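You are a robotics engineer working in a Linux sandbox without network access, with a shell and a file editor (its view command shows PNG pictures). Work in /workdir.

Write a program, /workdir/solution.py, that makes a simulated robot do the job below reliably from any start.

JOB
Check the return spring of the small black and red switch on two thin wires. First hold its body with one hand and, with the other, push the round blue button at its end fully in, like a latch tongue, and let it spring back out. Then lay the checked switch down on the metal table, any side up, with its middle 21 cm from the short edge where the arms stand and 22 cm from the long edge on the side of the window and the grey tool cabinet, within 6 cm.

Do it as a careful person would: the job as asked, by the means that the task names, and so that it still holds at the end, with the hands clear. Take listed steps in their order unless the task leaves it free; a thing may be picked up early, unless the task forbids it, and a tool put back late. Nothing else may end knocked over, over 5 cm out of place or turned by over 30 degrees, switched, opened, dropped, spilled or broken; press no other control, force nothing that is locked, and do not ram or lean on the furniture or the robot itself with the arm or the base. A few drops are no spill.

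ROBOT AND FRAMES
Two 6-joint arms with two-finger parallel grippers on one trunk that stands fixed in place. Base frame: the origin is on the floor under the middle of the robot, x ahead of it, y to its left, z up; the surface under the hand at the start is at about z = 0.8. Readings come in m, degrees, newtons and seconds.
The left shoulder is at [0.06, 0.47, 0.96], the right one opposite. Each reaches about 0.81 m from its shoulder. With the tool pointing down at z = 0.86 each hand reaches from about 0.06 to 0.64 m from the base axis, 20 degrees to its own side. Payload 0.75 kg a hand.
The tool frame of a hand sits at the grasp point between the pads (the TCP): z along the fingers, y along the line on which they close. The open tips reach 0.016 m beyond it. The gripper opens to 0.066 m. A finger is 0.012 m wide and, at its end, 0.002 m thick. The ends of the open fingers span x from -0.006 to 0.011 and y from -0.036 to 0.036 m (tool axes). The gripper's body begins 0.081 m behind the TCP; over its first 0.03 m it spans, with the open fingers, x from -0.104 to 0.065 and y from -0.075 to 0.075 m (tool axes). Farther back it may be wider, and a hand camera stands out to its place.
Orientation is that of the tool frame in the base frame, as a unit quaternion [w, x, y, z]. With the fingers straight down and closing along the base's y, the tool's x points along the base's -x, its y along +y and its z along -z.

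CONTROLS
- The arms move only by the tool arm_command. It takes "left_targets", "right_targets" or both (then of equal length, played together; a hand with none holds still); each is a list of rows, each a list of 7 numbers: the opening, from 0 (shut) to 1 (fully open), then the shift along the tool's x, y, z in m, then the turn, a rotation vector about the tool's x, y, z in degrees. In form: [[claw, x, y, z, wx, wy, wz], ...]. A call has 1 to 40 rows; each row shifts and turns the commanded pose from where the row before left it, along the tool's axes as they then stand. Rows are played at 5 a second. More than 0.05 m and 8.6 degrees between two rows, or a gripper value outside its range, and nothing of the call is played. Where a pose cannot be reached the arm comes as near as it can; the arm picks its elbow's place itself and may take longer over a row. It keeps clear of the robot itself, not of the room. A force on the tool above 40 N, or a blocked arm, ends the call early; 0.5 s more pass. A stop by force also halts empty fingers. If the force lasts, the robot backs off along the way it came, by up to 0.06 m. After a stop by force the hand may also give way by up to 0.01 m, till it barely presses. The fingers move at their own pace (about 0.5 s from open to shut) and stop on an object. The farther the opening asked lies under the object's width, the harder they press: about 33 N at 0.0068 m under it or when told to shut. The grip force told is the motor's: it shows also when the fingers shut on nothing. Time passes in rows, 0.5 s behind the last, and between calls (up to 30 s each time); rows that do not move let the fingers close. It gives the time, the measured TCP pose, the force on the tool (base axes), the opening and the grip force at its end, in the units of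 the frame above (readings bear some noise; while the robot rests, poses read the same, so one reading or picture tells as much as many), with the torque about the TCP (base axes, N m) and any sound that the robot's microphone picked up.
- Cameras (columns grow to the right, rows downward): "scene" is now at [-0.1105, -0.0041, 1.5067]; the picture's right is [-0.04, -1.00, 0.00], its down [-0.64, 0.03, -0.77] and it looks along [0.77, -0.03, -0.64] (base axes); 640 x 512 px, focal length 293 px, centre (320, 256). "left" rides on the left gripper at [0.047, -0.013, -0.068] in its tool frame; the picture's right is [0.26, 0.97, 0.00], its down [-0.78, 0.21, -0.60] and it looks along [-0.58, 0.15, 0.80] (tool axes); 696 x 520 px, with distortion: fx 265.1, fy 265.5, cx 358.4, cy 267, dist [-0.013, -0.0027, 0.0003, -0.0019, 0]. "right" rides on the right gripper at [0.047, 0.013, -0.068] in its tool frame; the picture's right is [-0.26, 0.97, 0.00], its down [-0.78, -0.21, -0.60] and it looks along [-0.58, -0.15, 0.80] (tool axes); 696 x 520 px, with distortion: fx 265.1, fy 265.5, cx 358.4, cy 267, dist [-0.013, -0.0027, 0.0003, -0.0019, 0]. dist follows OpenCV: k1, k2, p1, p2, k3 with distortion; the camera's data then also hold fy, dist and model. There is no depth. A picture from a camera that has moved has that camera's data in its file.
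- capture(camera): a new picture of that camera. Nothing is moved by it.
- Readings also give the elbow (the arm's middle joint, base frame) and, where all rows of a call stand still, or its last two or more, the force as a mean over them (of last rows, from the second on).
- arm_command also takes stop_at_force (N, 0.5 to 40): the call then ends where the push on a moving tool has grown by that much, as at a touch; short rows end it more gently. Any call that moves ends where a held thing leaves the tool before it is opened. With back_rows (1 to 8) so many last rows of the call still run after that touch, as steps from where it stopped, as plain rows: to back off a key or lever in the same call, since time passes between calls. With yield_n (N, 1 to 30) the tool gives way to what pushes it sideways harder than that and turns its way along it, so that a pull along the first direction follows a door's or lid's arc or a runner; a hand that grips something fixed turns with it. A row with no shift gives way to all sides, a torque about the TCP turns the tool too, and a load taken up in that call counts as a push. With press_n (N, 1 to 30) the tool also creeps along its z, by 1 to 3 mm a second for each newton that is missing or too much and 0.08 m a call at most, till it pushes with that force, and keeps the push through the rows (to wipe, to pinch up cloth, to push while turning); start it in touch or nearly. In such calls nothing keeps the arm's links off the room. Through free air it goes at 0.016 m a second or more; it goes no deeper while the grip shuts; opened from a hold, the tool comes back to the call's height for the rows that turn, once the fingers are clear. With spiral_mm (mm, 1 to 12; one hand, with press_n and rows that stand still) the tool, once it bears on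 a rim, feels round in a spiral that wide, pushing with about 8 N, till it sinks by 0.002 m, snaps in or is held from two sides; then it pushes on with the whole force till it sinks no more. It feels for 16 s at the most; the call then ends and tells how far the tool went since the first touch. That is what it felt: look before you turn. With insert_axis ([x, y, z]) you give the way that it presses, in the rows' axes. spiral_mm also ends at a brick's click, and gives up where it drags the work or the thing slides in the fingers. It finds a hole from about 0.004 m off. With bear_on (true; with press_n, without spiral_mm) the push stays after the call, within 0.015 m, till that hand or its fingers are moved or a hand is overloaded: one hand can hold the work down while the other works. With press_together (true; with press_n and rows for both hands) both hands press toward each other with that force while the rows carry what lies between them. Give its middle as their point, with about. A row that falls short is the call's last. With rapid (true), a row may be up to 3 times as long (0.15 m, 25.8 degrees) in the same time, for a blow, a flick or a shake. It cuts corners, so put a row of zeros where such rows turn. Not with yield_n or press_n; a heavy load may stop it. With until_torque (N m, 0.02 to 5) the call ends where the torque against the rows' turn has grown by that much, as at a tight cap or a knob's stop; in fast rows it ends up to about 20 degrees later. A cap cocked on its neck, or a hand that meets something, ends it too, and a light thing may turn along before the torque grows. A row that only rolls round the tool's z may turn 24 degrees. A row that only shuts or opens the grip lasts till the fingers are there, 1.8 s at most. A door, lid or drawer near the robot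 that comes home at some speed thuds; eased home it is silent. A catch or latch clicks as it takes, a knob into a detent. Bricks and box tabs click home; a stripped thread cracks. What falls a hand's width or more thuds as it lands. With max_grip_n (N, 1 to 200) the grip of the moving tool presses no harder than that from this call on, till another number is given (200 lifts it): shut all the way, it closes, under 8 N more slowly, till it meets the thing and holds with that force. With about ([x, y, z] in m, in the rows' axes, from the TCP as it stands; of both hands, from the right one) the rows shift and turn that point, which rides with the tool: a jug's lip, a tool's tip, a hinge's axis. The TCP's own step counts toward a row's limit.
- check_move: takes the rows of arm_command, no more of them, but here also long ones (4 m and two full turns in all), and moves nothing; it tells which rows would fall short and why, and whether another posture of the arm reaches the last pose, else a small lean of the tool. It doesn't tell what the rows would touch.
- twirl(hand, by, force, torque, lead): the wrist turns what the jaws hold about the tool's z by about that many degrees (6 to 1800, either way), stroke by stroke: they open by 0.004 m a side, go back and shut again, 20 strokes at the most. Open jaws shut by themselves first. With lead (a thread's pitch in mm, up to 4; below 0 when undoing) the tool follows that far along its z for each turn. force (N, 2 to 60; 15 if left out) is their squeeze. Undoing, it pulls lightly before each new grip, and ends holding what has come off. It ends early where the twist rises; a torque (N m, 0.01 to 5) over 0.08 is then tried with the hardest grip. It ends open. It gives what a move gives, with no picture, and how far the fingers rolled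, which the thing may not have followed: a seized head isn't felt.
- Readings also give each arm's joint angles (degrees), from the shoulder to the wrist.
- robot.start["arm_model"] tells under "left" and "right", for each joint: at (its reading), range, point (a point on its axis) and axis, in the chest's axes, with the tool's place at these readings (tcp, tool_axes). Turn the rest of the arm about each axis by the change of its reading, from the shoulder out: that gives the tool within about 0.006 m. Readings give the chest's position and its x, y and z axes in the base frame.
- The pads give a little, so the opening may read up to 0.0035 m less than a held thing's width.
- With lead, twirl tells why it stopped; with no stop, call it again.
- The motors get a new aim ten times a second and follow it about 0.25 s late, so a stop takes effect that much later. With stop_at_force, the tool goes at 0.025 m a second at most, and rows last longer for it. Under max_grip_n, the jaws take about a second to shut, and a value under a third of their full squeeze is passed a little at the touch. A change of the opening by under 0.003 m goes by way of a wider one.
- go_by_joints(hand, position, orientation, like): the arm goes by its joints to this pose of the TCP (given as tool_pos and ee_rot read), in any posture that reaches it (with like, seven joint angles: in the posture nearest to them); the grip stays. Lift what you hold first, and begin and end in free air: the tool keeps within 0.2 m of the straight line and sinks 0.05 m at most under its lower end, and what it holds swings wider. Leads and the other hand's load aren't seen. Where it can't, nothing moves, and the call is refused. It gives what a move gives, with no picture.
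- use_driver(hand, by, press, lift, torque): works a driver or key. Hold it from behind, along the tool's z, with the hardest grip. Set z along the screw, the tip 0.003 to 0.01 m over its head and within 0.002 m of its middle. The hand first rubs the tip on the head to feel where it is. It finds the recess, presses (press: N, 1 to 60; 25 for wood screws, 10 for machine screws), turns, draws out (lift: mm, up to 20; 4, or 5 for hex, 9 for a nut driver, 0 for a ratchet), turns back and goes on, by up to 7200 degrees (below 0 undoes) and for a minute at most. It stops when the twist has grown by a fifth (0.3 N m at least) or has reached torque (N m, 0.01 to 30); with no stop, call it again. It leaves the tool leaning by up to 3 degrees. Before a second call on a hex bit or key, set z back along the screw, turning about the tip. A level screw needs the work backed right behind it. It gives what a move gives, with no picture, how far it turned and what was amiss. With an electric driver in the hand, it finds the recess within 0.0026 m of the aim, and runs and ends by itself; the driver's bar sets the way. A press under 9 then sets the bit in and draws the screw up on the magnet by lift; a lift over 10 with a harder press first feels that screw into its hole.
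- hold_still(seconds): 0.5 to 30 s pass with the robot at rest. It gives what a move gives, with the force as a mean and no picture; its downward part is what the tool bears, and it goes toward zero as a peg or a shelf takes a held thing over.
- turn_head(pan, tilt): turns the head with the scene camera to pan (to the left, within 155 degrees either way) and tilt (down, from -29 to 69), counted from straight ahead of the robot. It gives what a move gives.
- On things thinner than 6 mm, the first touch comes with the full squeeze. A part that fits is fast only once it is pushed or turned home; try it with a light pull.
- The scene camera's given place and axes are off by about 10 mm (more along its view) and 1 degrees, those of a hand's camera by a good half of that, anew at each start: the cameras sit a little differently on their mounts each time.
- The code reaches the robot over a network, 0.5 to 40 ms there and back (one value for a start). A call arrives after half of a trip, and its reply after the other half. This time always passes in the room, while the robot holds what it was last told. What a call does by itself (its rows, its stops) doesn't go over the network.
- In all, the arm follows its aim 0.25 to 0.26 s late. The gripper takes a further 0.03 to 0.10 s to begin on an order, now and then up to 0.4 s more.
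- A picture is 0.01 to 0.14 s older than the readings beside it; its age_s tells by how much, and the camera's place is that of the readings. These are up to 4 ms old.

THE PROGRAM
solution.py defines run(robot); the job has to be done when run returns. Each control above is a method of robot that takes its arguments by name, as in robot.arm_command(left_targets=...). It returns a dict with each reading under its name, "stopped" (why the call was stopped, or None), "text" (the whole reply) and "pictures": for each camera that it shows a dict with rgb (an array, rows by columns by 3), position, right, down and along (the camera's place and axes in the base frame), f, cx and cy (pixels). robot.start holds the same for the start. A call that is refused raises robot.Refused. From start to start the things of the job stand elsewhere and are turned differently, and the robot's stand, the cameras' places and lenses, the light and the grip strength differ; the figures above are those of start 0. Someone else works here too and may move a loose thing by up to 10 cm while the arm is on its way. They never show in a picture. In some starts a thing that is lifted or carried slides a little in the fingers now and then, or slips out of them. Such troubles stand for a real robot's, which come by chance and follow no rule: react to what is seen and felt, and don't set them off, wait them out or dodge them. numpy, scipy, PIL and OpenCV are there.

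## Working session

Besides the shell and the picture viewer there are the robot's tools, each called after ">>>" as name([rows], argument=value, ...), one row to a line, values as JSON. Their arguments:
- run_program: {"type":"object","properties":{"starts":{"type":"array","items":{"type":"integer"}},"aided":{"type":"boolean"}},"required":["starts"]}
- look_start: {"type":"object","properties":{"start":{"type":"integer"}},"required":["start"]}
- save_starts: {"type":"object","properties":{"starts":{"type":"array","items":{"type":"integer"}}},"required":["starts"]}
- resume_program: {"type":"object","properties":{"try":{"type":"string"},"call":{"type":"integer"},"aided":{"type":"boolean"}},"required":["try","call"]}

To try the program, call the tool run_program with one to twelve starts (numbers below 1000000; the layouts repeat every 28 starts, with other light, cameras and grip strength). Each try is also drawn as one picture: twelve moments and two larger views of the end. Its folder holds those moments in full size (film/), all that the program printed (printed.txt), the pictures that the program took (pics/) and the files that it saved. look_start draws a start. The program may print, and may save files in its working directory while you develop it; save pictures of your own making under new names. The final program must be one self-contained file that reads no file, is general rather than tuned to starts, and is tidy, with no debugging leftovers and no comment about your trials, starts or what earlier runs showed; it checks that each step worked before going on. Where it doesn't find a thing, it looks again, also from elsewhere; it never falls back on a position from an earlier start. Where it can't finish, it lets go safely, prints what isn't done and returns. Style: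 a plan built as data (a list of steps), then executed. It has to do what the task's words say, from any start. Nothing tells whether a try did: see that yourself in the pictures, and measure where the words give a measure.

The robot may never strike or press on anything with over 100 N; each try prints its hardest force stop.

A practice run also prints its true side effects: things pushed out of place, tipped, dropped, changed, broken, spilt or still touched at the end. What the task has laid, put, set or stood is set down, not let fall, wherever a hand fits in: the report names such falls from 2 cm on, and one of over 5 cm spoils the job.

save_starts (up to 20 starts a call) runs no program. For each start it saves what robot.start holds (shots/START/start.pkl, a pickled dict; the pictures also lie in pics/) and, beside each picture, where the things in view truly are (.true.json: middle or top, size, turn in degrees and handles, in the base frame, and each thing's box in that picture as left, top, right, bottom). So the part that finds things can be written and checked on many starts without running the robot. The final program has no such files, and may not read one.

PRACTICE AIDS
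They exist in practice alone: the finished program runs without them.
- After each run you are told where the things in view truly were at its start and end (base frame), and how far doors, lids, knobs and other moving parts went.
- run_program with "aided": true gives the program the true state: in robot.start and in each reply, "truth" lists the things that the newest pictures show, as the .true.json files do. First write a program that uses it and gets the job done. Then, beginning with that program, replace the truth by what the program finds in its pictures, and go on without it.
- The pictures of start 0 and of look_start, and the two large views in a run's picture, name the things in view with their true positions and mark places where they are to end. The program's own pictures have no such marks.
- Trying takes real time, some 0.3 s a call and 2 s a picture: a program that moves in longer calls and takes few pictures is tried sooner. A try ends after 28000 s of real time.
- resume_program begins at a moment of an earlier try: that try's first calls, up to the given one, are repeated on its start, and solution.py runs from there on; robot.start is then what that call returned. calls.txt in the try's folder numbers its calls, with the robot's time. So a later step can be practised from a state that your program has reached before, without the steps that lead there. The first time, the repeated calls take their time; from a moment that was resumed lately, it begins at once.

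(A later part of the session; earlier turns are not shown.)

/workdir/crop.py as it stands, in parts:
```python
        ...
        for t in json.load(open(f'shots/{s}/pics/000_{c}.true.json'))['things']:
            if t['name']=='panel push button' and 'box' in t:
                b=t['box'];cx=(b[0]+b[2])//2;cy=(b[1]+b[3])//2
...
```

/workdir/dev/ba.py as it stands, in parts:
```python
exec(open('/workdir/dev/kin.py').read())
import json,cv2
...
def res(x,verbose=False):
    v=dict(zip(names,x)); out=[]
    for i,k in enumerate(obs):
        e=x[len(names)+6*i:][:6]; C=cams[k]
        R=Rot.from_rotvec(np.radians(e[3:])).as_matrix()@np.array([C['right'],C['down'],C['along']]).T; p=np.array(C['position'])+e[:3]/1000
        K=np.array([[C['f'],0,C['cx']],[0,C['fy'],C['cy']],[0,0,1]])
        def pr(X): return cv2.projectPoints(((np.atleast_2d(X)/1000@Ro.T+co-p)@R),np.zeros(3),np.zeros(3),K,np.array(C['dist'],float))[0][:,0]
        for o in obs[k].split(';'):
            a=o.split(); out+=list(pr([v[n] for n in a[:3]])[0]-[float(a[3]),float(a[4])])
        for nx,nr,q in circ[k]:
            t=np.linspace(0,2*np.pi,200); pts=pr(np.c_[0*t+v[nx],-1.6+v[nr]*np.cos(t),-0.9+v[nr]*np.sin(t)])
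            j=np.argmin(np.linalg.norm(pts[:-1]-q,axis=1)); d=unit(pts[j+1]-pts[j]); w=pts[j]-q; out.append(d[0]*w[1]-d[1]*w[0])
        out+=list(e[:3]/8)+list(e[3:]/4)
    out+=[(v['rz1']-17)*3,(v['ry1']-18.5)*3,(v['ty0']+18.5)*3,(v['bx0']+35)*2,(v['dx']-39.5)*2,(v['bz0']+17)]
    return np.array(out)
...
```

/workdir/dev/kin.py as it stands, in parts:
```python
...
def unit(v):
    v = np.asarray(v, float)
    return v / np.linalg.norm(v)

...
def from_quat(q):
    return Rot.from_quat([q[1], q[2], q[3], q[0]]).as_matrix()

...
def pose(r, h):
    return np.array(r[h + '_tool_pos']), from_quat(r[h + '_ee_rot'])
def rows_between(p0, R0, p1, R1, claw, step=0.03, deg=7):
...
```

```bash
cd /workdir; cat > dev/fba.py <<'E'
exec(open('/workdir/dev/kin.py').read())
import pickle,cv2
from scipy.optimize import least_squares
from scipy.ndimage import map_coordinates
views=[]
for s in range(18):
    d=pickle.load(open(f'/workdir/shots/{s}/start.pkl','rb'))
    for h in ('left','right'):
        if abs(d[h+'_tool_pos'][1])>.5: continue
        p,R=pose(d,h); C=d['pictures'][h]
        Rc=R.T@np.array([C['right'],C['down'],C['along']]).T
        L=np.log(cv2.GaussianBlur(C['rgb'].astype('f').mean(2),(0,0),1)+10)
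        views.append(dict(s=s,h=h,p=1000*R.T@(C['position']-p),R=Rc,L=L,G=cv2.GaussianBlur(C['rgb'].astype('f').mean(2),(0,0),.7),rgb=C['rgb']))
K=np.array([[C['f'],0,C['cx']],[0,C['fy'],C['cy']],[0,0,1]]);D=C['dist']
def pr(v,e,X):
    R=Rot.from_rotvec(np.radians(e[3:])).as_matrix()@v['R']
    return cv2.projectPoints((X-v['p']-e[:3])@R,np.zeros(3),np.zeros(3),K,D)[0][:,0]
def model(m):
    xa,xb,ka,kx,ky=m; P=[];T=[]
    for s in (-1,1):
        for t in np.linspace(.25,.75,4): P.append([xa+(xb-xa)*t,33*s,16]);T.append([s,0,0])
        for t in np.linspace(3,40,12): P.append([xa-ka*t,33*s,16-t]);T.append([s*ka,0,s])
        for t in np.linspace(3,30,10): P.append([xb+kx*t,(35+ky*t)*s,16-t]);T.append([s*kx,ky,-s])
    return np.array(P),np.array(T,float)
def edges(v,e,m):
    P,T=model(m);a=pr(v,e,P);t=pr(v,e,P+.1*T)-a;t/=np.linalg.norm(t,axis=1)[:,None]
    return a,np.c_[t[:,1],-t[:,0]]
def samp(L,q): return map_coordinates(L,[q[...,1],q[...,0]],order=1,mode='nearest')
m=np.array([-4,4,.3,.25,.3])
v=views[1]
# initial shape from hand-labelled edges of one view
def r0(x):
    a,n=edges(v,np.r_[x[:3],0,0,0],x[3:]);o=[]
    for sl,(p,q) in zip([slice(0,4),slice(4,16),slice(16,26),slice(26,30),slice(30,42),slice(42,52)],[((267,239),(276,258)),((276,258),(222,490)),((265,238),(95,330)),((445,193),(448,218)),((448,218),(590,490)),((445,193),(696,222))]):
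        d=unit(np.subtract(q,p));o+=list((a[sl]-p)@[d[1],-d[0]])
    return np.r_[o,x[3]+x[4]]
s=least_squares(r0,np.r_[0,0,0,m]);print(s.x,np.abs(s.fun).max());m=s.x[3:]
E=[]
for v in views:
    best=None
    for e in np.mgrid[-14:14.1:2,-14:14.1:2,-12:12.1:3].reshape(3,-1).T:
        a,n=edges(v,np.r_[e,0,0,0],m)
        sc=np.clip(samp(v['L'],a+5*n)-samp(v['L'],a-5*n),-1,.7).mean()
        if best is None or sc>best[0]: best=(sc,e)
    E.append(np.r_[best[1],0,0,0])
E=np.array(E)
for it in range(4):
    for v,e in zip(views,E):
        a,n=edges(v,e,m); k=np.arange(-8,8.01,.25) if it<2 else np.arange(-3,3.01,.1)
        q=a[:,None]+k[None,:,None]*n[:,None]; g=samp(v['G'],q+n[:,None])-samp(v['G'],q-n[:,None])
        v['q']=q[np.arange(len(a)),g.argmax(1)]; v['w']=(g.max(1)>20)*1.
    def rv(v,e,m):
        a,n=edges(v,e,m); return np.r_[((v['q']-a)*n).sum(1)*v['w']/.5,e[:3]/5,e[3:]/.7]
    def res(x): return np.concatenate([rv(v,e,x[:5]) for v,e in zip(views,x[5:].reshape(-1,6))])
    s=least_squares(res,np.r_[m,E.ravel()],loss='soft_l1',max_nfev=12); m=s.x[:5];E=s.x[5:].reshape(-1,6)
    print(it,np.round(m,3),np.sqrt(np.mean(s.fun**2)))
np.set_printoptions(precision=1,suppress=True)
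for v,e in zip(views,E): print(v['s'],v['h'],e,int(v['w'].sum()),round(float(np.median(np.abs(rv(v,e,m)))),2))
print(E.mean(0),E.std(0))
pickle.dump({(v['s'],v['h']):e for v,e in zip(views,E)},open('/workdir/dev/mounts.pkl','wb'))
E
time python3 dev/fba.py
```

```text
[-3.19807236  0.15093814 -1.006313   -4.2300382   4.23004232  0.15903958
  0.27611213  0.2241932 ] 2.3820269503784415
0 [-4.502  4.781  0.171  0.239  0.32 ] 3.5998309288406642
1 [-4.605  5.239  0.16   0.266  0.22 ] 2.7797463287099786
2 [-4.813  5.074  0.166  0.27   0.211] 0.9909403105127977
3 [-4.598  5.276  0.169  0.261  0.236] 0.9632853939364439
0 left [-4.3  2.1  1.3  2.1 -0.   0.4] 51 0.37
0 right [-2.2 -1.8 -3.1 -1.7  0.3 -0.5] 38 0.17
1 left [-9.4  3.   0.9 -0.1 -0.2  1.1] 34 0.43
1 right [ 4.6 -8.6  2.4 -1.5  1.3 -0.3] 52 0.35
2 right [-7.1 -6.5 -7.6 -1.3 -0.3 -0.5] 52 0.31
3 left [  1.1  -1.2 -11.4   1.2   0.4  -2. ] 31 0.16
3 right [-5.3  1.8 -0.8 -3.2 -0.4 -1.5] 31 0.17
4 left [-2.5  1.4  2.3  2.6  0.7  1.4] 52 0.41
4 right [-2.3 -2.1  3.7 -2.   0.3 -0.2] 37 0.4
5 left [ 0.3  2.9 -1.3  2.6  0.2  0.7] 39 0.21
5 right [-9.5 -2.5  7.6 -1.6 -1.2  0. ] 37 0.25
6 left [-4.8  0.5  6.6  2.3 -0.5  1. ] 28 0.17
6 right [-5.1 -2.8 -1.9 -2.4 -0.1 -0.2] 45 0.37
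7 left [-2.9  5.7 -1.8  0.1  0.5 -1.1] 30 0.23
7 right [-1.9 -5.1  1.7 -2.2 -0.2 -0.1] 50 0.26
8 left [-3.3  1.9 -6.7  2.3 -0.1  1.1] 41 0.22
8 right [-4.3 -9.1 -1.6  0.  -0.1 -0.6] 40 0.25
9 left [-4.6  5.8  5.6  1.  -0.3  0.2] 41 0.2
9 right [-9.1 -3.9  3.6 -1.  -0.9 -0.6] 41 0.3
10 left [ 0.4  2.7 -8.9  2.3 -0.2  0.8] 35 0.28
10 right [-2.2 -4.3 -8.1 -2.  -0.2 -0.7] 37 0.3
11 left [-5.7 -3.7  4.8  0.8  0.7 -3. ] 31 0.18
11 right [-3.5 -1.5 -2.1 -2.2 -0.2 -1. ] 41 0.35
12 left [-4.2  0.2  2.1  3.   0.3  0.6] 29 0.26
12 right [ 1.5 -4.9 -9.8 -1.5  0.6 -0.6] 47 0.38
13 left [-3.9  7.8 -0.2  0.3 -0.6  0.4] 50 0.42
13 right [-1.4 -4.7 -3.7 -1.3  0.  -0.1] 28 0.13
14 right [-7.4 -2.6 -1.8 -1.9 -1.1 -0.8] 40 0.23
15 right [-1.1 -4.   8.1 -1.6  0.7  0.1] 41 0.23
16 left [-4.9 -1.6  1.   3.  -0.8  1.2] 43 0.28
16 right [-7.  -2.9 -2.5 -1.5 -0.7 -0.5] 43 0.3
17 left [ 4.3  1.9 -0.5  2.   0.7  2. ] 48 0.31
17 right [  4.7  -5.8 -10.9  -1.    0.6  -0.1] 25 0.07
[-3.1 -1.3 -1.  -0.1 -0.  -0.1] [3.7 4.  5.2 1.9 0.6 1. ]
real	1m4.038s
user	1m7.754s
sys	0m0.341s
```

```bash
cd /workdir; python3 - <<'E'
s=open('dev/fba.py').read()
s=s.replace("xa,xb,ka,kx,ky=m;","xa,xb,ka,kx,ky,kf,yo=m;").replace("P.append([xa-ka*t,33*s,16-t]);T.append([s*ka,0,s])","P.append([xa-ka*t,(33+kf*t)*s,16-t]);T.append([s*ka,-kf,s])").replace("(35+ky*t)","(yo+ky*t)")
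s=s.replace("m=np.array([-4,4,.3,.25,.3])","m=np.array([-4,4,.3,.25,.3,0,35])").replace("x[:5]","x[:7]").replace("x[5:]","x[7:]").replace("return np.r_[o,x[3]+x[4]]","return np.r_[o,x[3]+x[4],x[:3]/5,x[9]-35]").replace("range(4):","range(6):")
s=s.replace("for v,e in zip(views,E): print(v['s']","for v,e in list(zip(views,E))[:4]: print(v['s']")
s+='''
for h in ('left','right'): k=[v['h']==h for v in views]; print(h,E[k].mean(0),E[k].std(0))
tiles=[]
for v,e in list(zip(views,E))[:4]:
    im=cv2.resize((255*(v['rgb']/255.)**.6).astype('uint8'),None,fx=1.5,fy=1.5); a,n=edges(v,e,m)
    for q,w,nn in zip(a,v['w'],n):
        q=(q+.5)*1.5-.5; cv2.line(im,tuple(np.round(q).astype(int)),tuple(np.round(q+6*nn).astype(int)),(0,255,0) if w else (255,0,0),1)
    tiles.append(im[220:720,50:1000])
cv2.imwrite('/workdir/v/a.png',np.vstack([np.hstack(tiles[:2]),np.hstack(tiles[2:])])[...,::-1])
'''
open('dev/fba.py','w').write(s)
E
python3 dev/fba.py
```

```text
[-3.13343336  0.65955747 -1.14212142 -4.20063889  4.26330716  0.30787469
  0.24393088  0.32368521  0.08114459 35.10979259] 0.6266866729095038
0 [-4.178  4.586  0.345  0.26   0.304  0.093 35.205] 3.8645570510921194
1 [-3.56   6.005  0.386  0.213  0.371  0.103 35.204] 2.5786344684646503
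2 [-4.016  5.734  0.364  0.21   0.402  0.098 35.129] 1.0161230776587964
3 [-2.357  7.371  0.366  0.208  0.413  0.1   35.193] 0.9167085150153657
4 [-1.617  8.114  0.358  0.212  0.401  0.097 35.225] 0.8749892143904425
5 [-0.839  8.872  0.359  0.21   0.406  0.097 35.259] 0.8748809698943454
0 left [-1.3 -2.   2.3  0.   0.1 -0.5] 49 0.26
0 right [ 1.3  2.4 -2.2  0.4  0.1  0.4] 37 0.18
1 left [-6.7  0.1  3.9 -0.8 -0.2 -0.1] 35 0.18
1 right [ 9.9 -6.5  3.6 -0.6  0.2  0.3] 52 0.45
[ 0.1 -0.9 -0.1 -0.1 -0.   0.1] [4.  3.3 4.4 0.4 0.3 0.4]
left [ 0.3 -1.2  0.3 -0.1  0.   0. ] [3.3 3.1 3.6 0.5 0.4 0.4]
right [-0.2 -0.7 -0.5 -0.1 -0.   0.2] [4.5 3.4 4.9 0.4 0.2 0.4]
```

View /workdir/v/a.png

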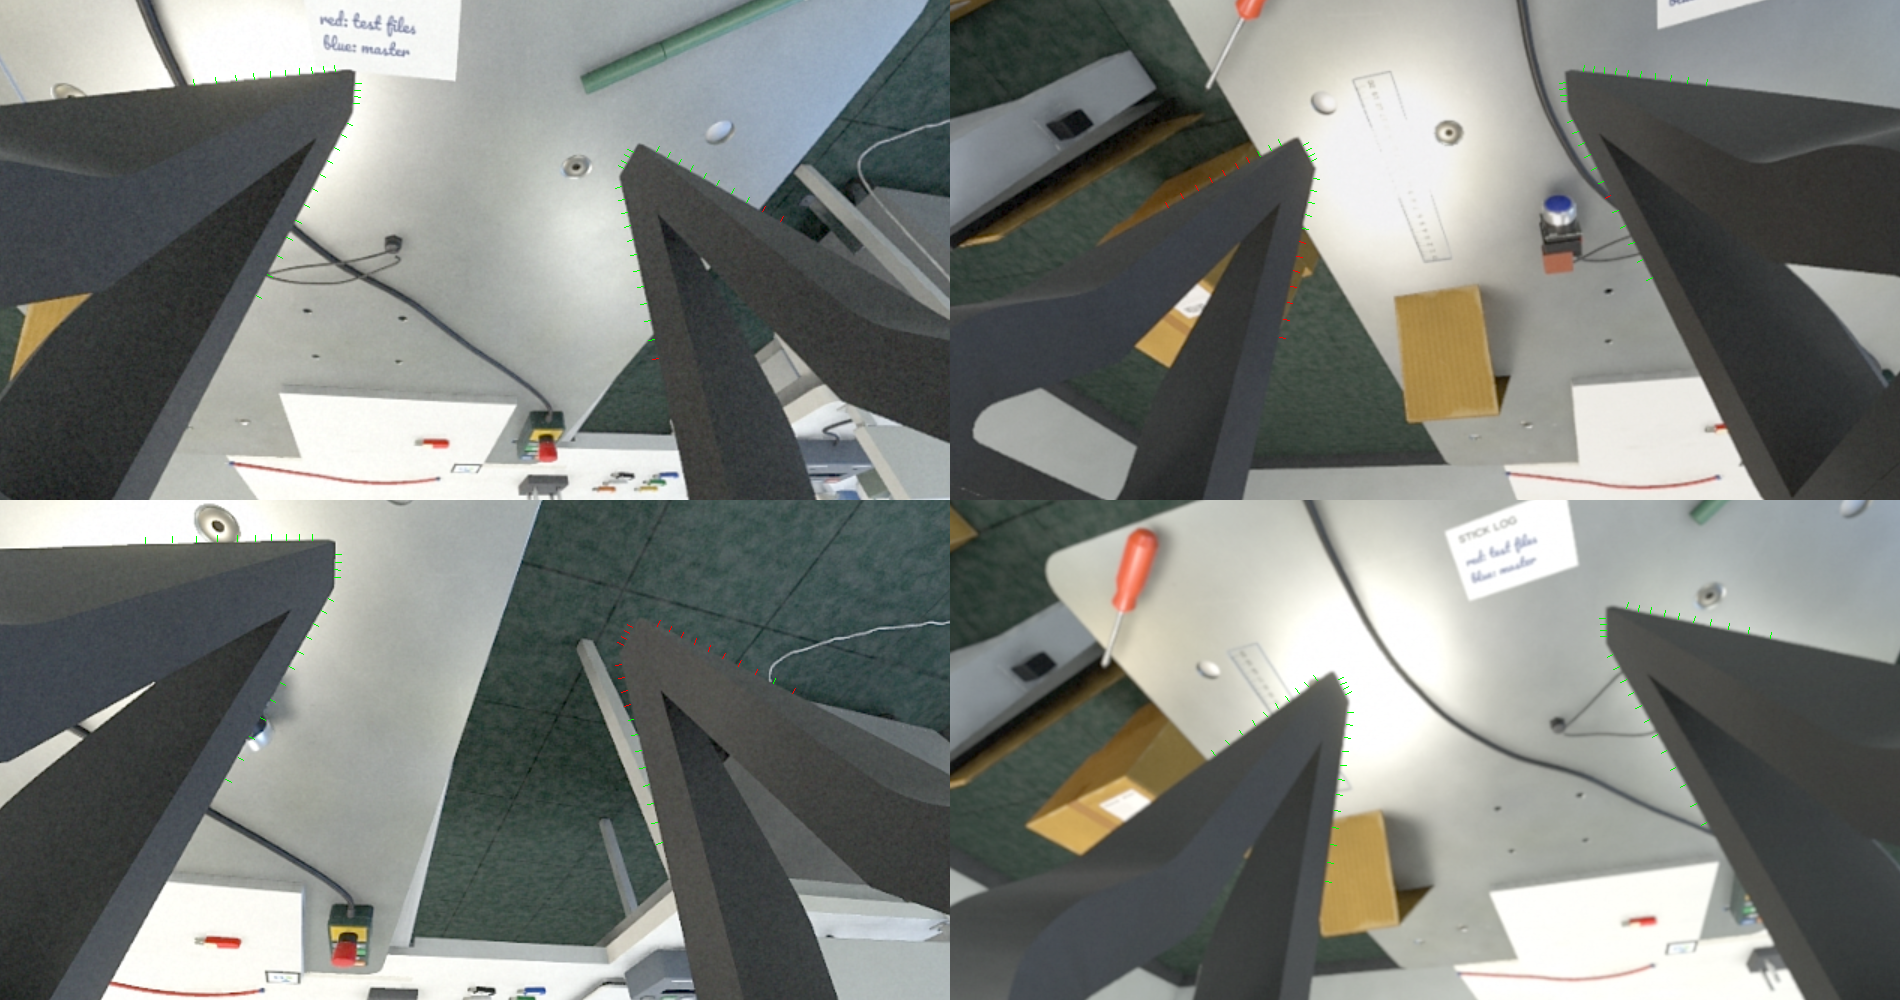

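```bash
cd /workdir; cat > dev/p1_geom.py <<'E'
"""Check the return spring of the wired push-button switch, then lay the switch at its place.

Lengths are in metres and angles in degrees, in the base frame unless said otherwise.
The steps of the job are listed in PLAN at the end of the file.
"""
from collections import namedtuple
from itertools import product

import cv2
import numpy as np
from scipy import ndimage, optimize, stats
from scipy.spatial.transform import Rotation

# The job: distances from the table's near short edge and from its left (window side) long edge.
PLACE = (0.21, 0.22)
PLACE_TOLERANCE = 0.06

# The table: its height, where the wires come out of it, and how far they let the switch go.
TABLE_Z = 0.80
WIRE_OUTLET = (0.295, 0.31)
WIRE_REACH = 0.145

# The switch, in its own frame: x runs along the button's axis, from the body toward the button.
AXIS_Z = TABLE_Z + 0.017
WIRE_END = np.array([-0.036, 0.0, 0.0])
GRIP_SPOT = np.array([-0.001, 0.0, 0.0])
BUTTON_FACE = np.array([0.0395, 0.0, 0.0])
BUTTON_RADIUS = 0.0115
BUTTON_TRAVEL = 0.004

# The hand, in its tool frame.
FINGERTIP = np.array([0.004, 0.0, 0.016])
PINCH = np.array([0.0035, 0.0, 0.010])
HAND_CORNERS = np.array([[0.055, 0.025, -0.060], [0.055, -0.025, -0.060],
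                         [0.067, 0.025, -0.078], [0.067, -0.025, -0.078],
                         [0.025, 0.075, -0.081], [0.025, -0.075, -0.081],
                         [-0.025, 0.075, -0.081], [-0.025, -0.075, -0.081],
                         [-0.104, 0.022, -0.095], [-0.104, -0.022, -0.095]])

X, Y, Z = np.eye(3)
FINGERS_DOWN = np.diag([-1.0, 1.0, -1.0])


# ---------------------------------------------------------------- geometry

def unit(vector):
    return np.asarray(vector, float) / np.linalg.norm(vector)


def turn(axis, degrees):
    return cv2.Rodrigues(np.asarray(axis, float) * np.radians(degrees))[0]


def axes_along(z, x_hint):
    """Right-handed axes with the given z, and x as near to the hint as can be."""
    z = unit(z)
    y = unit(np.cross(z, x_hint))
    return np.column_stack([np.cross(y, z), y, z])


class Pose:
    """A place p and axes R (as columns)."""

    def __init__(self, p, R):
        self.p, self.R = np.asarray(p, float), np.asarray(R, float)

    def __matmul__(self, other):
        return Pose(self.outer(other.p), self.R @ other.R)

    def inverse(self):
        return Pose(-self.p @ self.R, self.R.T)

    def outer(self, points):
        return np.asarray(points) @ self.R.T + self.p

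    def inner(self, points):
        return (np.asarray(points) - self.p) @ self.R

    def shifted(self, by):
        return Pose(self.p + by, self.R)

    def distance(self, other):
        return float(np.linalg.norm(other.p - self.p))

    def turn_to(self, other):
        """Rotation vector, in this pose's axes, that leads to the other pose's axes."""
        return Rotation.from_matrix(self.R.T @ other.R).as_rotvec(degrees=True)

    def angle(self, other):
        return float(np.linalg.norm(self.turn_to(other)))

    @property
    def yaw(self):
        return float(np.degrees(np.arctan2(self.R[1, 0], self.R[0, 0])))


E
cat > dev/p2_vision.py <<'E'
# ---------------------------------------------------------------- pictures

class View:
    """A picture with its camera. For a hand camera, mount corrects the camera's given pose."""

    def __init__(self, picture, mount=None):
        self.rgb = np.asarray(picture["rgb"], np.float32)
        self.camera = Pose(picture["position"], axes_along(picture["along"], picture["right"]))
        if mount is not None:
            self.camera = self.camera @ mount
        self.focal = np.array([picture["f"], picture.get("fy", picture["f"])])
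        self.centre = np.array([picture["cx"], picture["cy"]])
        self.dist = np.asarray(picture.get("dist", np.zeros(5)), float)
        self.usable = np.ones(self.rgb.shape[:2], np.float32)

    def lens(self, local):
        """Pixels of points given in the camera's axes; what lies behind it falls far outside."""
        x, y = np.moveaxis(np.clip(local[..., :2] / np.maximum(local[..., 2:], 1e-6), -2, 2), -1, 0)
        k1, k2, p1, p2, k3 = self.dist
        r2 = x * x + y * y
        radial = 1 + r2 * (k1 + r2 * (k2 + r2 * k3))
        bent = np.stack([x * radial + 2 * p1 * x * y + p2 * (r2 + 2 * x * x),
                         y * radial + 2 * p2 * x * y + p1 * (r2 + 2 * y * y)], -1)
        return bent * self.focal + self.centre

    def pixels(self, points):
        return self.lens(self.camera.inner(points))

    def sample(self, grid):
        """Colours seen at a 2-D grid of points, and whether each point is in clear view."""
        at = self.pixels(grid).astype(np.float32)
        return (cv2.remap(self.rgb, at, None, cv2.INTER_LINEAR),
                cv2.remap(self.usable, at, None, cv2.INTER_LINEAR) > 0.99)


def soft_step(value, width):
    return 0.5 + 0.5 * np.tanh(value / width)


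def brightness(rgb):
    return np.log(rgb.mean(-1) + 10)


def redness(rgb):
    r, g, b = np.moveaxis(rgb, -1, 0)
    return (r - g - 0.5 * np.maximum(g - b, 0)) / (r + g + b + 30)


def blueness(rgb):
    r, g, b = np.moveaxis(rgb, -1, 0)
    return (b - g - 0.5 * np.maximum(g - r, 0)) / (r + g + b + 30)


def colour_shares(rgb, seen):
    """How black, red and blue each pixel is (0 to 1), in a patch that is mostly table."""
    light = brightness(rgb)
    darkest, table = np.percentile(light[seen], [0.5, 60])
    red = soft_step(redness(rgb) - 0.09, 0.04)
    blue = soft_step(blueness(rgb) - 0.17, 0.05)
    limit = min(darkest + 0.55 * (table - darkest), table - 0.4)
    return soft_step(limit - light, 0.3) * (1 - red) * (1 - blue), red, blue


def level_grid(xs, ys, z):
    x, y = np.meshgrid(xs, ys, indexing="ij")
    return np.stack([x, y, np.full_like(x, z)], -1)


def read_at(image, pixels):
    return ndimage.map_coordinates(image, [pixels[..., 1], pixels[..., 0]], order=1, mode="nearest")


# ---------------------------------------------------------------- seeing the table

class Table(namedtuple("Table", "corner width")):
    """The table top; corner is its near left one, with x along the long edge."""

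    def spot(self, from_near, from_left):
        return self.corner.outer([from_near, -from_left, AXIS_Z - TABLE_Z])

    def edge_distances(self, points):
        return self.corner.inner(points)[..., :2] * [1, -1]


def find_table(view):
    """The bright table top against the dark floor, from its near, left and right edges."""
    xs, ys = np.arange(0.1, 0.75, 0.003), np.arange(-0.8, 0.8, 0.003)
    rgb, seen = view.sample(level_grid(xs, ys, TABLE_Z))
    light = brightness(rgb)
    floor, top = np.percentile(light[seen], [20, 85])
    bright = ndimage.binary_closing(seen & (light > (floor + top) / 2), np.ones((3, 7)))
    labels, count = ndimage.label(ndimage.binary_opening(ndimage.binary_fill_holes(bright),
                                                         np.ones((21, 21))))
    if not count:
        return None
    area = labels == 1 + np.argmax(np.bincount(labels.ravel())[1:])
    rows = np.flatnonzero(area.sum(1) > 0.7 * area.sum(1).max())[10:80]
    columns = np.flatnonzero(area.sum(0) > 0.5 * area.sum(0).max())[10:-10]
    if len(rows) < 40 or len(columns) < 100:
        return None
    near = np.column_stack([xs[area[:, columns].argmax(0)], ys[columns]])
    right = np.column_stack([xs[rows], ys[area[rows].argmax(1)]])
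    left = np.column_stack([xs[rows], ys[::-1][area[rows, ::-1].argmax(1)]])
    R = turn(Z, -np.degrees(np.arctan(stats.siegelslopes(near[:, 0], near[:, 1])[0])))
    edges = [near @ R[:2, 0], left @ R[:2, 1], right @ R[:2, 1]]
    if max(stats.median_abs_deviation(edge) for edge in edges) > 0.006:
        return None
    near, left, right = map(np.median, edges)
    return Table(Pose(R @ [near, left, TABLE_Z], R), left - right)


# ---------------------------------------------------------------- seeing the fingers

def finger_outline(side):
    """Straight edges (from, to; tool frame) of an open finger as its hand's camera sees it."""
    edges = np.array([[[-15.2, 36.9, -24.0], [-1.9, 33.3, 13.0]],
                      [[1.1, 33.0, 16.0], [6.9, 33.0, 16.0]],
                      [[9.5, 36.5, 13.0], [15.2, 47.4, -14.0]]])
    return edges * [1, side, 1] / 1000


def find_mount(view, tool):
    """How the hand camera really sits, from where it sees the open fingers against the table."""
    spans = [(a, b, side) for side in (-1, 1) for a, b in finger_outline(side)]
    points = np.concatenate([np.linspace(a, b, 10) for a, b, _ in spans])
    ahead = points + np.repeat([side * 1e-4 * unit(b - a) for a, b, side in spans], 10, 0)
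    points, ahead = view.camera.inner(tool.outer(points)), view.camera.inner(tool.outer(ahead))
    grey = cv2.GaussianBlur(view.rgb.mean(-1), (0, 0), 0.7)
    light = np.log(grey + 10)

    def outline(place):
        at = view.lens(place(points))
        along = view.lens(place(ahead)) - at
        return at, along[..., ::-1] * [1, -1] / np.linalg.norm(along, axis=-1, keepdims=True)

    def as_pose(error):
        return Pose(error[:3], turn(error[3:], 1))

    shifts = np.mgrid[-16:17:1.5, -16:17:1.5, -16:17:2].reshape(3, -1).T / 1000
    at, out = outline(lambda local: local - shifts[:, None])
    contrast = np.clip(read_at(light, at + 5 * out) - read_at(light, at - 5 * out), -1, 0.7)
    error = np.r_[shifts[contrast.mean(1).argmax()], 0, 0, 0]
    spread = np.array([0.005] * 3 + [0.4] * 3)
    for reach in (7, 4, 3):
        at, out = outline(as_pose(error).inner)
        line = at + np.linspace(-reach, reach, 61)[:, None, None] * out
        rise = read_at(grey, line + out) - read_at(grey, line - out)
        found, sharp = line[rise.argmax(0), np.arange(len(at))], rise.max(0) > 12

        def misfit(error):
            return ((found - outline(as_pose(error).inner)[0]) * out).sum(1)

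        error = optimize.least_squares(lambda e: np.r_[2 * misfit(e) * sharp, e / spread], error,
                                       loss="soft_l1", x_scale=spread).x
    matched = (sharp & (np.abs(misfit(error)) < 1.5)).reshape(2, -1).mean(1)
    return as_pose(error) if matched.min() > 0.65 else None


def hide_open_fingers(view, tool):
    for side in (-1, 1):
        lower, tip, upper = view.pixels(tool.outer(finger_outline(side)))
        shape = np.int32([lower[1] + 900 * unit(lower[0] - lower[1]),
                          tip[0] + 0.4 * (tip[0] - tip[1]), tip[1] + 0.4 * (tip[1] - tip[0]),
                          upper[0] + 900 * unit(upper[1] - upper[0])])
        cv2.fillPoly(view.usable, [shape], 0)
        cv2.polylines(view.usable, [shape], True, 0, 9)


# ---------------------------------------------------------------- seeing the switch

BLACK, RED, BLUE, STEEL = 1, 2, 3, 4


def block(colour, *spans_mm):
    return colour, np.array(list(product(*spans_mm))) / 1000


def drum(colour, span_mm, radius_mm):
    return colour, np.array([[x, radius_mm * np.cos(a), radius_mm * np.sin(a)]
                             for x in span_mm for a in np.arange(20) * np.pi / 10]) / 1000


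SWITCH_PARTS = [
    block(RED, (-36, -9), (-6.5, 20), (2, 18)),
    block(BLACK, (-34.5, -9), (-16.5, 16.5), (-16.5, 1)),
    block(BLACK, (-24, -9), (-16.5, -6.5), (1, 10)),
    block(RED, (-14, -6), (-18.5, -16.5), (-10.5, 5)),
    block(BLACK, (-9, 5), (-15.5, 18), (-16.5, 17)),
    block(BLACK, (5, 13), (-15.5, 15.5), (-15.5, 15.5)),
    block(STEEL, (13, 14), (-16.5, 16.5), (-16.5, 16.5)),
    drum(BLACK, (14, 25.5), 13.8),
    drum(STEEL, (25.5, 38.8), 14.5),
    drum(BLUE, (38.8, 39.5), 1000 * BUTTON_RADIUS),
]
PART_POINTS = np.concatenate([points for _, points in SWITCH_PARTS])
PART_STARTS = np.cumsum([0] + [len(points) for _, points in SWITCH_PARTS])
PART_LOW = np.array([points.min(0) for _, points in SWITCH_PARTS])
PART_HIGH = np.array([points.max(0) for _, points in SWITCH_PARTS])

Sighting = namedtuple("Sighting", "score pose")


class Patch:
    """An undistorted close-up around a point, against which poses of the switch are scored."""

    def __init__(self, view, point, grain):
        sight = point - view.camera.p
        self.camera = Pose(view.camera.p, axes_along(sight, view.camera.R[:, 0]))
        self.range, self.grain, self.half = np.linalg.norm(sight), grain, int(0.075 / grain)
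        across = np.arange(-self.half, self.half + 1) * grain
        rgb, self.seen = view.sample(self.camera.outer(level_grid(across, across, self.range).swapaxes(0, 1)))
        black, red, blue = colour_shares(rgb, self.seen)
        coloured = red + blue
        gains = np.stack([np.zeros_like(black), 2 * black + 0.5 * coloured - 1,
                          2.5 * red + 0.8 * black - 1, 3 * blue + 0.5 * black - 1,
                          -0.3 * black - coloured])
        area = 0.06 * 0.034 / grain ** 2
        self.gains = (gains * self.seen / area).astype(np.float32).ravel()
        self.index = np.arange(black.size, dtype=np.int32).reshape(black.shape)
        light = cv2.GaussianBlur(brightness(rgb), (0, 0), 0.8)
        blur = max(grain, self.range / view.focal[0])
        clear = ndimage.binary_erosion(self.seen, iterations=2)
        self.edges = [(np.tanh(np.abs(np.gradient(light, axis=axis)) * blur / grain / 0.08) - 0.3)
                      * clear * 0.003 / grain / area for axis in (0, 1)]

    def draw(self, pose):
        local = self.camera.inner(pose.outer(PART_POINTS))
        at = local[:, :2] / np.maximum(local[:, 2:], 0.01) * (self.range / self.grain) + self.half
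        at = np.int32(16 * at)
        eye = pose.inner(self.camera.p)
        gaps = np.linalg.norm(eye - np.clip(eye, PART_LOW, PART_HIGH), axis=1)
        labels = np.zeros(self.seen.shape, np.int32)
        for part in np.argsort(-gaps):
            hull = cv2.convexHull(at[PART_STARTS[part]:PART_STARTS[part + 1]])
            cv2.fillConvexPoly(labels, hull, SWITCH_PARTS[part][0], cv2.LINE_8, 4)
        return labels

    def score(self, pose):
        labels = self.draw(pose)
        return float(self.gains[labels * labels.size + self.index].sum()
                     + self.edges[0][1:][labels[1:] != labels[:-1]].sum()
                     + self.edges[1][:, 1:][labels[:, 1:] != labels[:, :-1]].sum())


def climb(score, place, size, rounds):
    """Local search for the best-scoring pose; place maps size numbers near 0 to a pose."""
    simplex = np.vstack([np.zeros(size), np.eye(size)]) - 0.25
    best = optimize.minimize(lambda v: -score(place(v)), np.zeros(size), method="Nelder-Mead",
                             options=dict(initial_simplex=simplex, maxfev=rounds, xatol=0.03, fatol=0.003))
    return Sighting(-best.fun, place(best.x))


def best_few(sightings, count):
    return sorted(sightings, key=lambda sighting: -sighting.score)[:count]


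def fit_lying(view, point):
    """Poses of a switch lying flat near the point, over every heading and side, best first."""
    patch = Patch(view, point, 0.0015)

    def slide(start):
        return lambda v: Pose(start.p + [0.01 * v[0], 0.01 * v[1], 0], turn(Z, 15 * v[2]) @ start.R)

    rough = []
    for yaw, roll in product(range(0, 360, 30), range(0, 360, 90)):
        R = turn(Z, yaw) @ turn(X, roll)
        rough.append(climb(patch.score, slide(Pose(point + 0.006 * R[:, 0], R)), 3, 25))
    return best_few([climb(patch.score, slide(pose), 3, 80) for _, pose in best_few(rough, 12)], 12)


def fit_close(view, start):
    """Refine a pose in all six freedoms, since a hand camera's given pose is some degrees off."""
    patch = Patch(view, start.p, 0.0008)
    slack = 0.006 + 0.06 * np.linalg.norm((start.p - view.camera.p)[:2])
    upright = start.R[2]

    def score(pose):
        tilt = np.degrees(np.linalg.norm(pose.R[2] - upright))
        return patch.score(pose) - 0.015 * ((pose.p[2] - AXIS_Z) / slack) ** 2 - 0.015 * (tilt / 6) ** 2

    def float_about(pose, step):
        return lambda v: Pose(pose.p + patch.camera.R @ (step * v[:3] * [0.003, 0.003, 0.08 * patch.range]),
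                              turn(v[3:], 6 * step) @ pose.R)

    sighting = climb(score, float_about(start, 1.0), 6, 200)
    return climb(score, float_about(sighting.pose, 0.6), 6, 200)


def dark_spots(view, table, around):
    """Where something black, red or blue and about as big as the switch lies on the table."""
    grid = table.corner.outer(level_grid(np.arange(0.02, 0.56, 0.002), np.arange(0.02 - table.width, -0.02, 0.002),
                                         AXIS_Z - TABLE_Z))
    rgb, seen = view.sample(grid)
    if around is not None:
        seen &= np.linalg.norm(grid - around, axis=-1) < 0.14
    if seen.sum() < 1000:
        return []
    density = cv2.GaussianBlur(sum(colour_shares(rgb, seen)) * seen, (0, 0), 7)
    peaks = np.argwhere((density == ndimage.maximum_filter(density, 25)) & (density > 0.4))
    return [grid[tuple(peak)] for peak in sorted(peaks, key=lambda peak: -density[tuple(peak)])[:3]]


def find_switch(view, table, around=None):
    """The best sighting of the switch on the table, or None."""
    sightings = [s for spot in dark_spots(view, table, around) for s in fit_lying(view, spot)]
    distinct = []
    for sighting in best_few(sightings, 12):
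        if all(sighting.pose.angle(other.pose) > 25 for other in distinct):
            distinct.append(sighting)
    if distinct and distinct[0].pose.distance(view.camera) < 0.4:
        distinct = best_few([fit_close(view, pose) for _, pose in distinct[:4]], 4)
    return distinct[0] if distinct and distinct[0].score > 0.5 else None


E
cat > dev/t_scene.py <<'E'
exec(open('/workdir/dev/p1_geom.py').read()+open('/workdir/dev/p2_vision.py').read())
import pickle,json,time,glob
from PIL import Image
np.set_printoptions(precision=1,suppress=True)
def load(f):
    d=json.load(open(f.replace('.png','.json')));d['rgb']=np.array(Image.open(f).convert('RGB'));return d
def truth(s,name):
    for c in ('scene','left','right'):
        for t in json.load(open(f'/workdir/shots/{s}/pics/000_{c}.true.json'))['things']:
            if t['name']==name: return t
def overlay(view,pose,text,size=240,half=0.06):
    p=Patch(view,pose.p,0.0005); a=np.arange(-p.half,p.half+1)*p.grain
    rgb,_=view.sample(p.camera.outer(level_grid(a,a,p.range).swapaxes(0,1))); im=(255*(rgb/255)**.7).astype('uint8'); l=p.draw(pose)
    e=(l!=np.roll(l,1,0))|(l!=np.roll(l,1,1)); im[e]=(0,255,0); k=p.half-int(half/p.grain); im=cv2.resize(im[k:-k,k:-k],(size,size))
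    cv2.putText(im,text,(2,12),0,.4,(255,255,0)); return im
def sheet(t,cols,f='/workdir/v/a.png'):
    t=t+[0*t[0]]*(-len(t)%cols); cv2.imwrite(f,np.vstack([np.hstack(t[i:i+cols]) for i in range(0,len(t),cols)])[...,::-1])
if __name__=='__main__':
    tiles=[];mounts={};tables={}
    for s in range(18):
        d=pickle.load(open(f'/workdir/shots/{s}/start.pkl','rb')); v=View(d['pictures']['scene']); y0=truth(s,'aluminium plate')['top'][1]; t=truth(s,'panel push button')
        T=tables[s]=Table(Pose([.27,y0+.3,.8],np.eye(3)),.7); tb=find_table(v); t0=time.time(); sw=find_switch(v,T,np.array(t['centre']))
        for h in ('left','right'):
            tool=Pose(d[h+'_tool_pos'],Rotation.from_quat(np.roll(d[h+'_ee_rot'],-1)).as_matrix()); vv=View(d['pictures'][h]); mounts[s,h]=(find_mount(vv,tool),vv.camera.inverse()@tool)
        print(s,tb and (1000*(tb.spot(*PLACE)-T.spot(*PLACE)),round(tb.corner.yaw,1),round(float(tb.width),3)),sw and (round(sw.score,2),1000*(sw.pose.p-t['centre']),round((sw.pose.yaw-t['yaw']+180)%360-180)),round(time.time()-t0,1),[mounts[s,h][0] is not None for h in ('left','right')])
        if sw: tiles.append(overlay(v,sw.pose,str(s)))
    for f in sorted(glob.glob('/workdir/runs/00[23]*/pics/*.png')):
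        if '000_' in f or '038_' in f: continue
        s=int(f.split('start')[1].split('/')[0]); h=f.split('_')[-1][:-4]; t=truth(s,'panel push button')
        if h=='scene': v=View(load(f)); tb=find_table(v); print(tb and (1000*(tb.spot(*PLACE)-tables[s].spot(*PLACE)),round(tb.corner.yaw,1),round(float(tb.width),3)))
        else:
            v=View(load(f),mounts[s,h][0]); hide_open_fingers(v,View(load(f)).camera@mounts[s,h][1])
        t0=time.time(); sw=find_switch(v,tables[s],None if h=='scene' else np.array(t['centre']))
        print(f[14:],sw and (round(sw.score,2),1000*(sw.pose.p-t['centre']),round((sw.pose.yaw-t['yaw']+180)%360-180)),round(time.time()-t0,1))
        if sw: tiles.append(overlay(v,sw.pose,f[18:]))
    sheet(tiles,8)
E
python3 dev/t_scene.py
```

```text
0 (array([40.,  3.,  0.]), 0.0, 0.714) (np.float64(0.97), array([110.5, -26.3,   0. ]), 107) 0.5 [True, True]
1 (array([13.,  2.,  0.]), 0.0, 0.741) (np.float64(1.3), array([29.9, -7.6,  0. ]), 1) 0.7 [False, True]
2 (array([43.2, -4.6,  0. ]), -0.5, 0.72) (np.float64(1.35), array([54.3, -6.5, -1. ]), -1) 0.5 [False, True]
3 (array([-2., 19.,  0.]), 0.0, 0.711) (np.float64(0.59), array([-2.1, 17.7,  0. ]), 42) 0.9 [False, False]
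4 (array([-20.,  21.,   0.]), 0.0, 0.705) (np.float64(0.8), array([  19.7, -114.4,    0. ]), -132) 0.9 [True, False]
5 (array([ -2., -11.,   0.]), 0.0, 0.702) (np.float64(0.95), array([ -5.6, -10. ,   0. ]), 0) 1.0 [False, False]
6 (array([22.7,  2.4,  0. ]), 0.9, 0.701) (np.float64(1.11), array([21.8, 10.4, -2. ]), 1) 0.5 [False, True]
7 (array([ 7.4, -2.7,  0. ]), -0.9, 0.69) (np.float64(0.79), array([-4.9,  1.2, -1. ]), 3) 0.7 [False, True]
8 (array([ 7.5, -9.1,  0. ]), 0.7, 0.699) (np.float64(1.12), array([-0.5,  3.5, -1. ]), 14) 0.7 [False, False]
9 (array([ 2.3, -2.5,  0. ]), 0.6, 0.715) (np.float64(1.06), array([-0.6, -5. ,  0. ]), -5) 0.4 [False, True]
10 (array([-9.6, -8.7,  0. ]), -0.6, 0.696) (np.float64(1.1), array([-23.1,  -8. ,   0. ]), 1) 0.5 [False, False]
11 (array([-2.,  6.,  0.]), 0.0, 0.708) (np.float64(0.8), array([-7.1,  9. ,  0. ]), -4) 0.7 [False, True]
12 (array([-7.4, -7.4,  0. ]), 1.7, 0.698) (np.float64(1.09), array([-9.1,  2.7,  0. ]), -1) 0.9 [False, True]
13 (array([ 4., -1.,  0.]), 0.0, 0.708) (np.float64(1.05), array([ 2. , -2.4,  0. ]), 2) 0.7 [True, False]
14 (array([-11.2,  10. ,   0. ]), 0.8, 0.7) (np.float64(1.16), array([-19.3,  10.3,   0. ]), 4) 0.5 [False, False]
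15 (array([ 1., -5.,  0.]), 0.0, 0.699) (np.float64(0.89), array([ 4. , -0.1,  0. ]), 5) 0.5 [False, True]
16 (array([-8., -5.,  0.]), 0.0, 0.693) (np.float64(1.03), array([ 95.2, -85.7,  -1. ]), 161) 0.7 [True, True]
17 (array([ 22., -14.,   0.]), 0.0, 0.708) (np.float64(0.91), array([ 30. , 127.4,   0. ]), -59) 0.7 [True, False]
(array([37.,  3.,  0.]), 0.0, 0.711)
002_start0/pics/031_scene.png (np.float64(1.32), array([-308.6, -149.6,    0. ]), -135) 0.7
002_start0/pics/033_right.png (np.float64(0.72), array([ 1.2,  6.5, -6.8]), -2) 0.7
002_start0/pics/035_right.png None 0.4
(array([37.,  3.,  0.]), 0.0, 0.711)
002_start0/pics/039_scene.png (np.float64(0.62), array([  69.6, -119.7,    0. ]), 91) 0.7
002_start0/pics/041_left.png (np.float64(1.02), array([19.5,  4. ,  5.9]), 24) 0.4
(array([-5.,  6.,  0.]), 0.0, 0.708)
003_start11/pics/004_scene.png (np.float64(1.26), array([-245.7,  228.6,    0. ]), -109) 0.7
003_start11/pics/007_left.png None 0.5
003_start11/pics/012_left.png (np.float64(1.89), array([-2.5,  1.9,  3.6]), 2) 0.4
003_start11/pics/017_left.png (np.float64(1.39), array([2.4, 7.9, 1.4]), 3) 0.4
003_start11/pics/021_left.png (np.float64(1.11), array([-1.1,  9.7, -1.4]), -1) 0.4
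(array([-8., -5.,  0.]), 0.0, 0.693)
003_start16/pics/004_scene.png (np.float64(1.23), array([-384.6, -167.7,   -1. ]), 19) 0.7
003_start16/pics/008_right.png (np.float64(0.66), array([-1.8, -5.6,  0.6]), -3) 0.5
003_start16/pics/013_right.png (np.float64(1.06), array([  2. , -14.1,  -5.3]), -8) 0.5
(array([ 22., -20.,   0.]), 0.0, 0.705)
003_start17/pics/004_scene.png (np.float64(1.31), array([-389.2, -146.1,    0. ]), 101) 0.7
```

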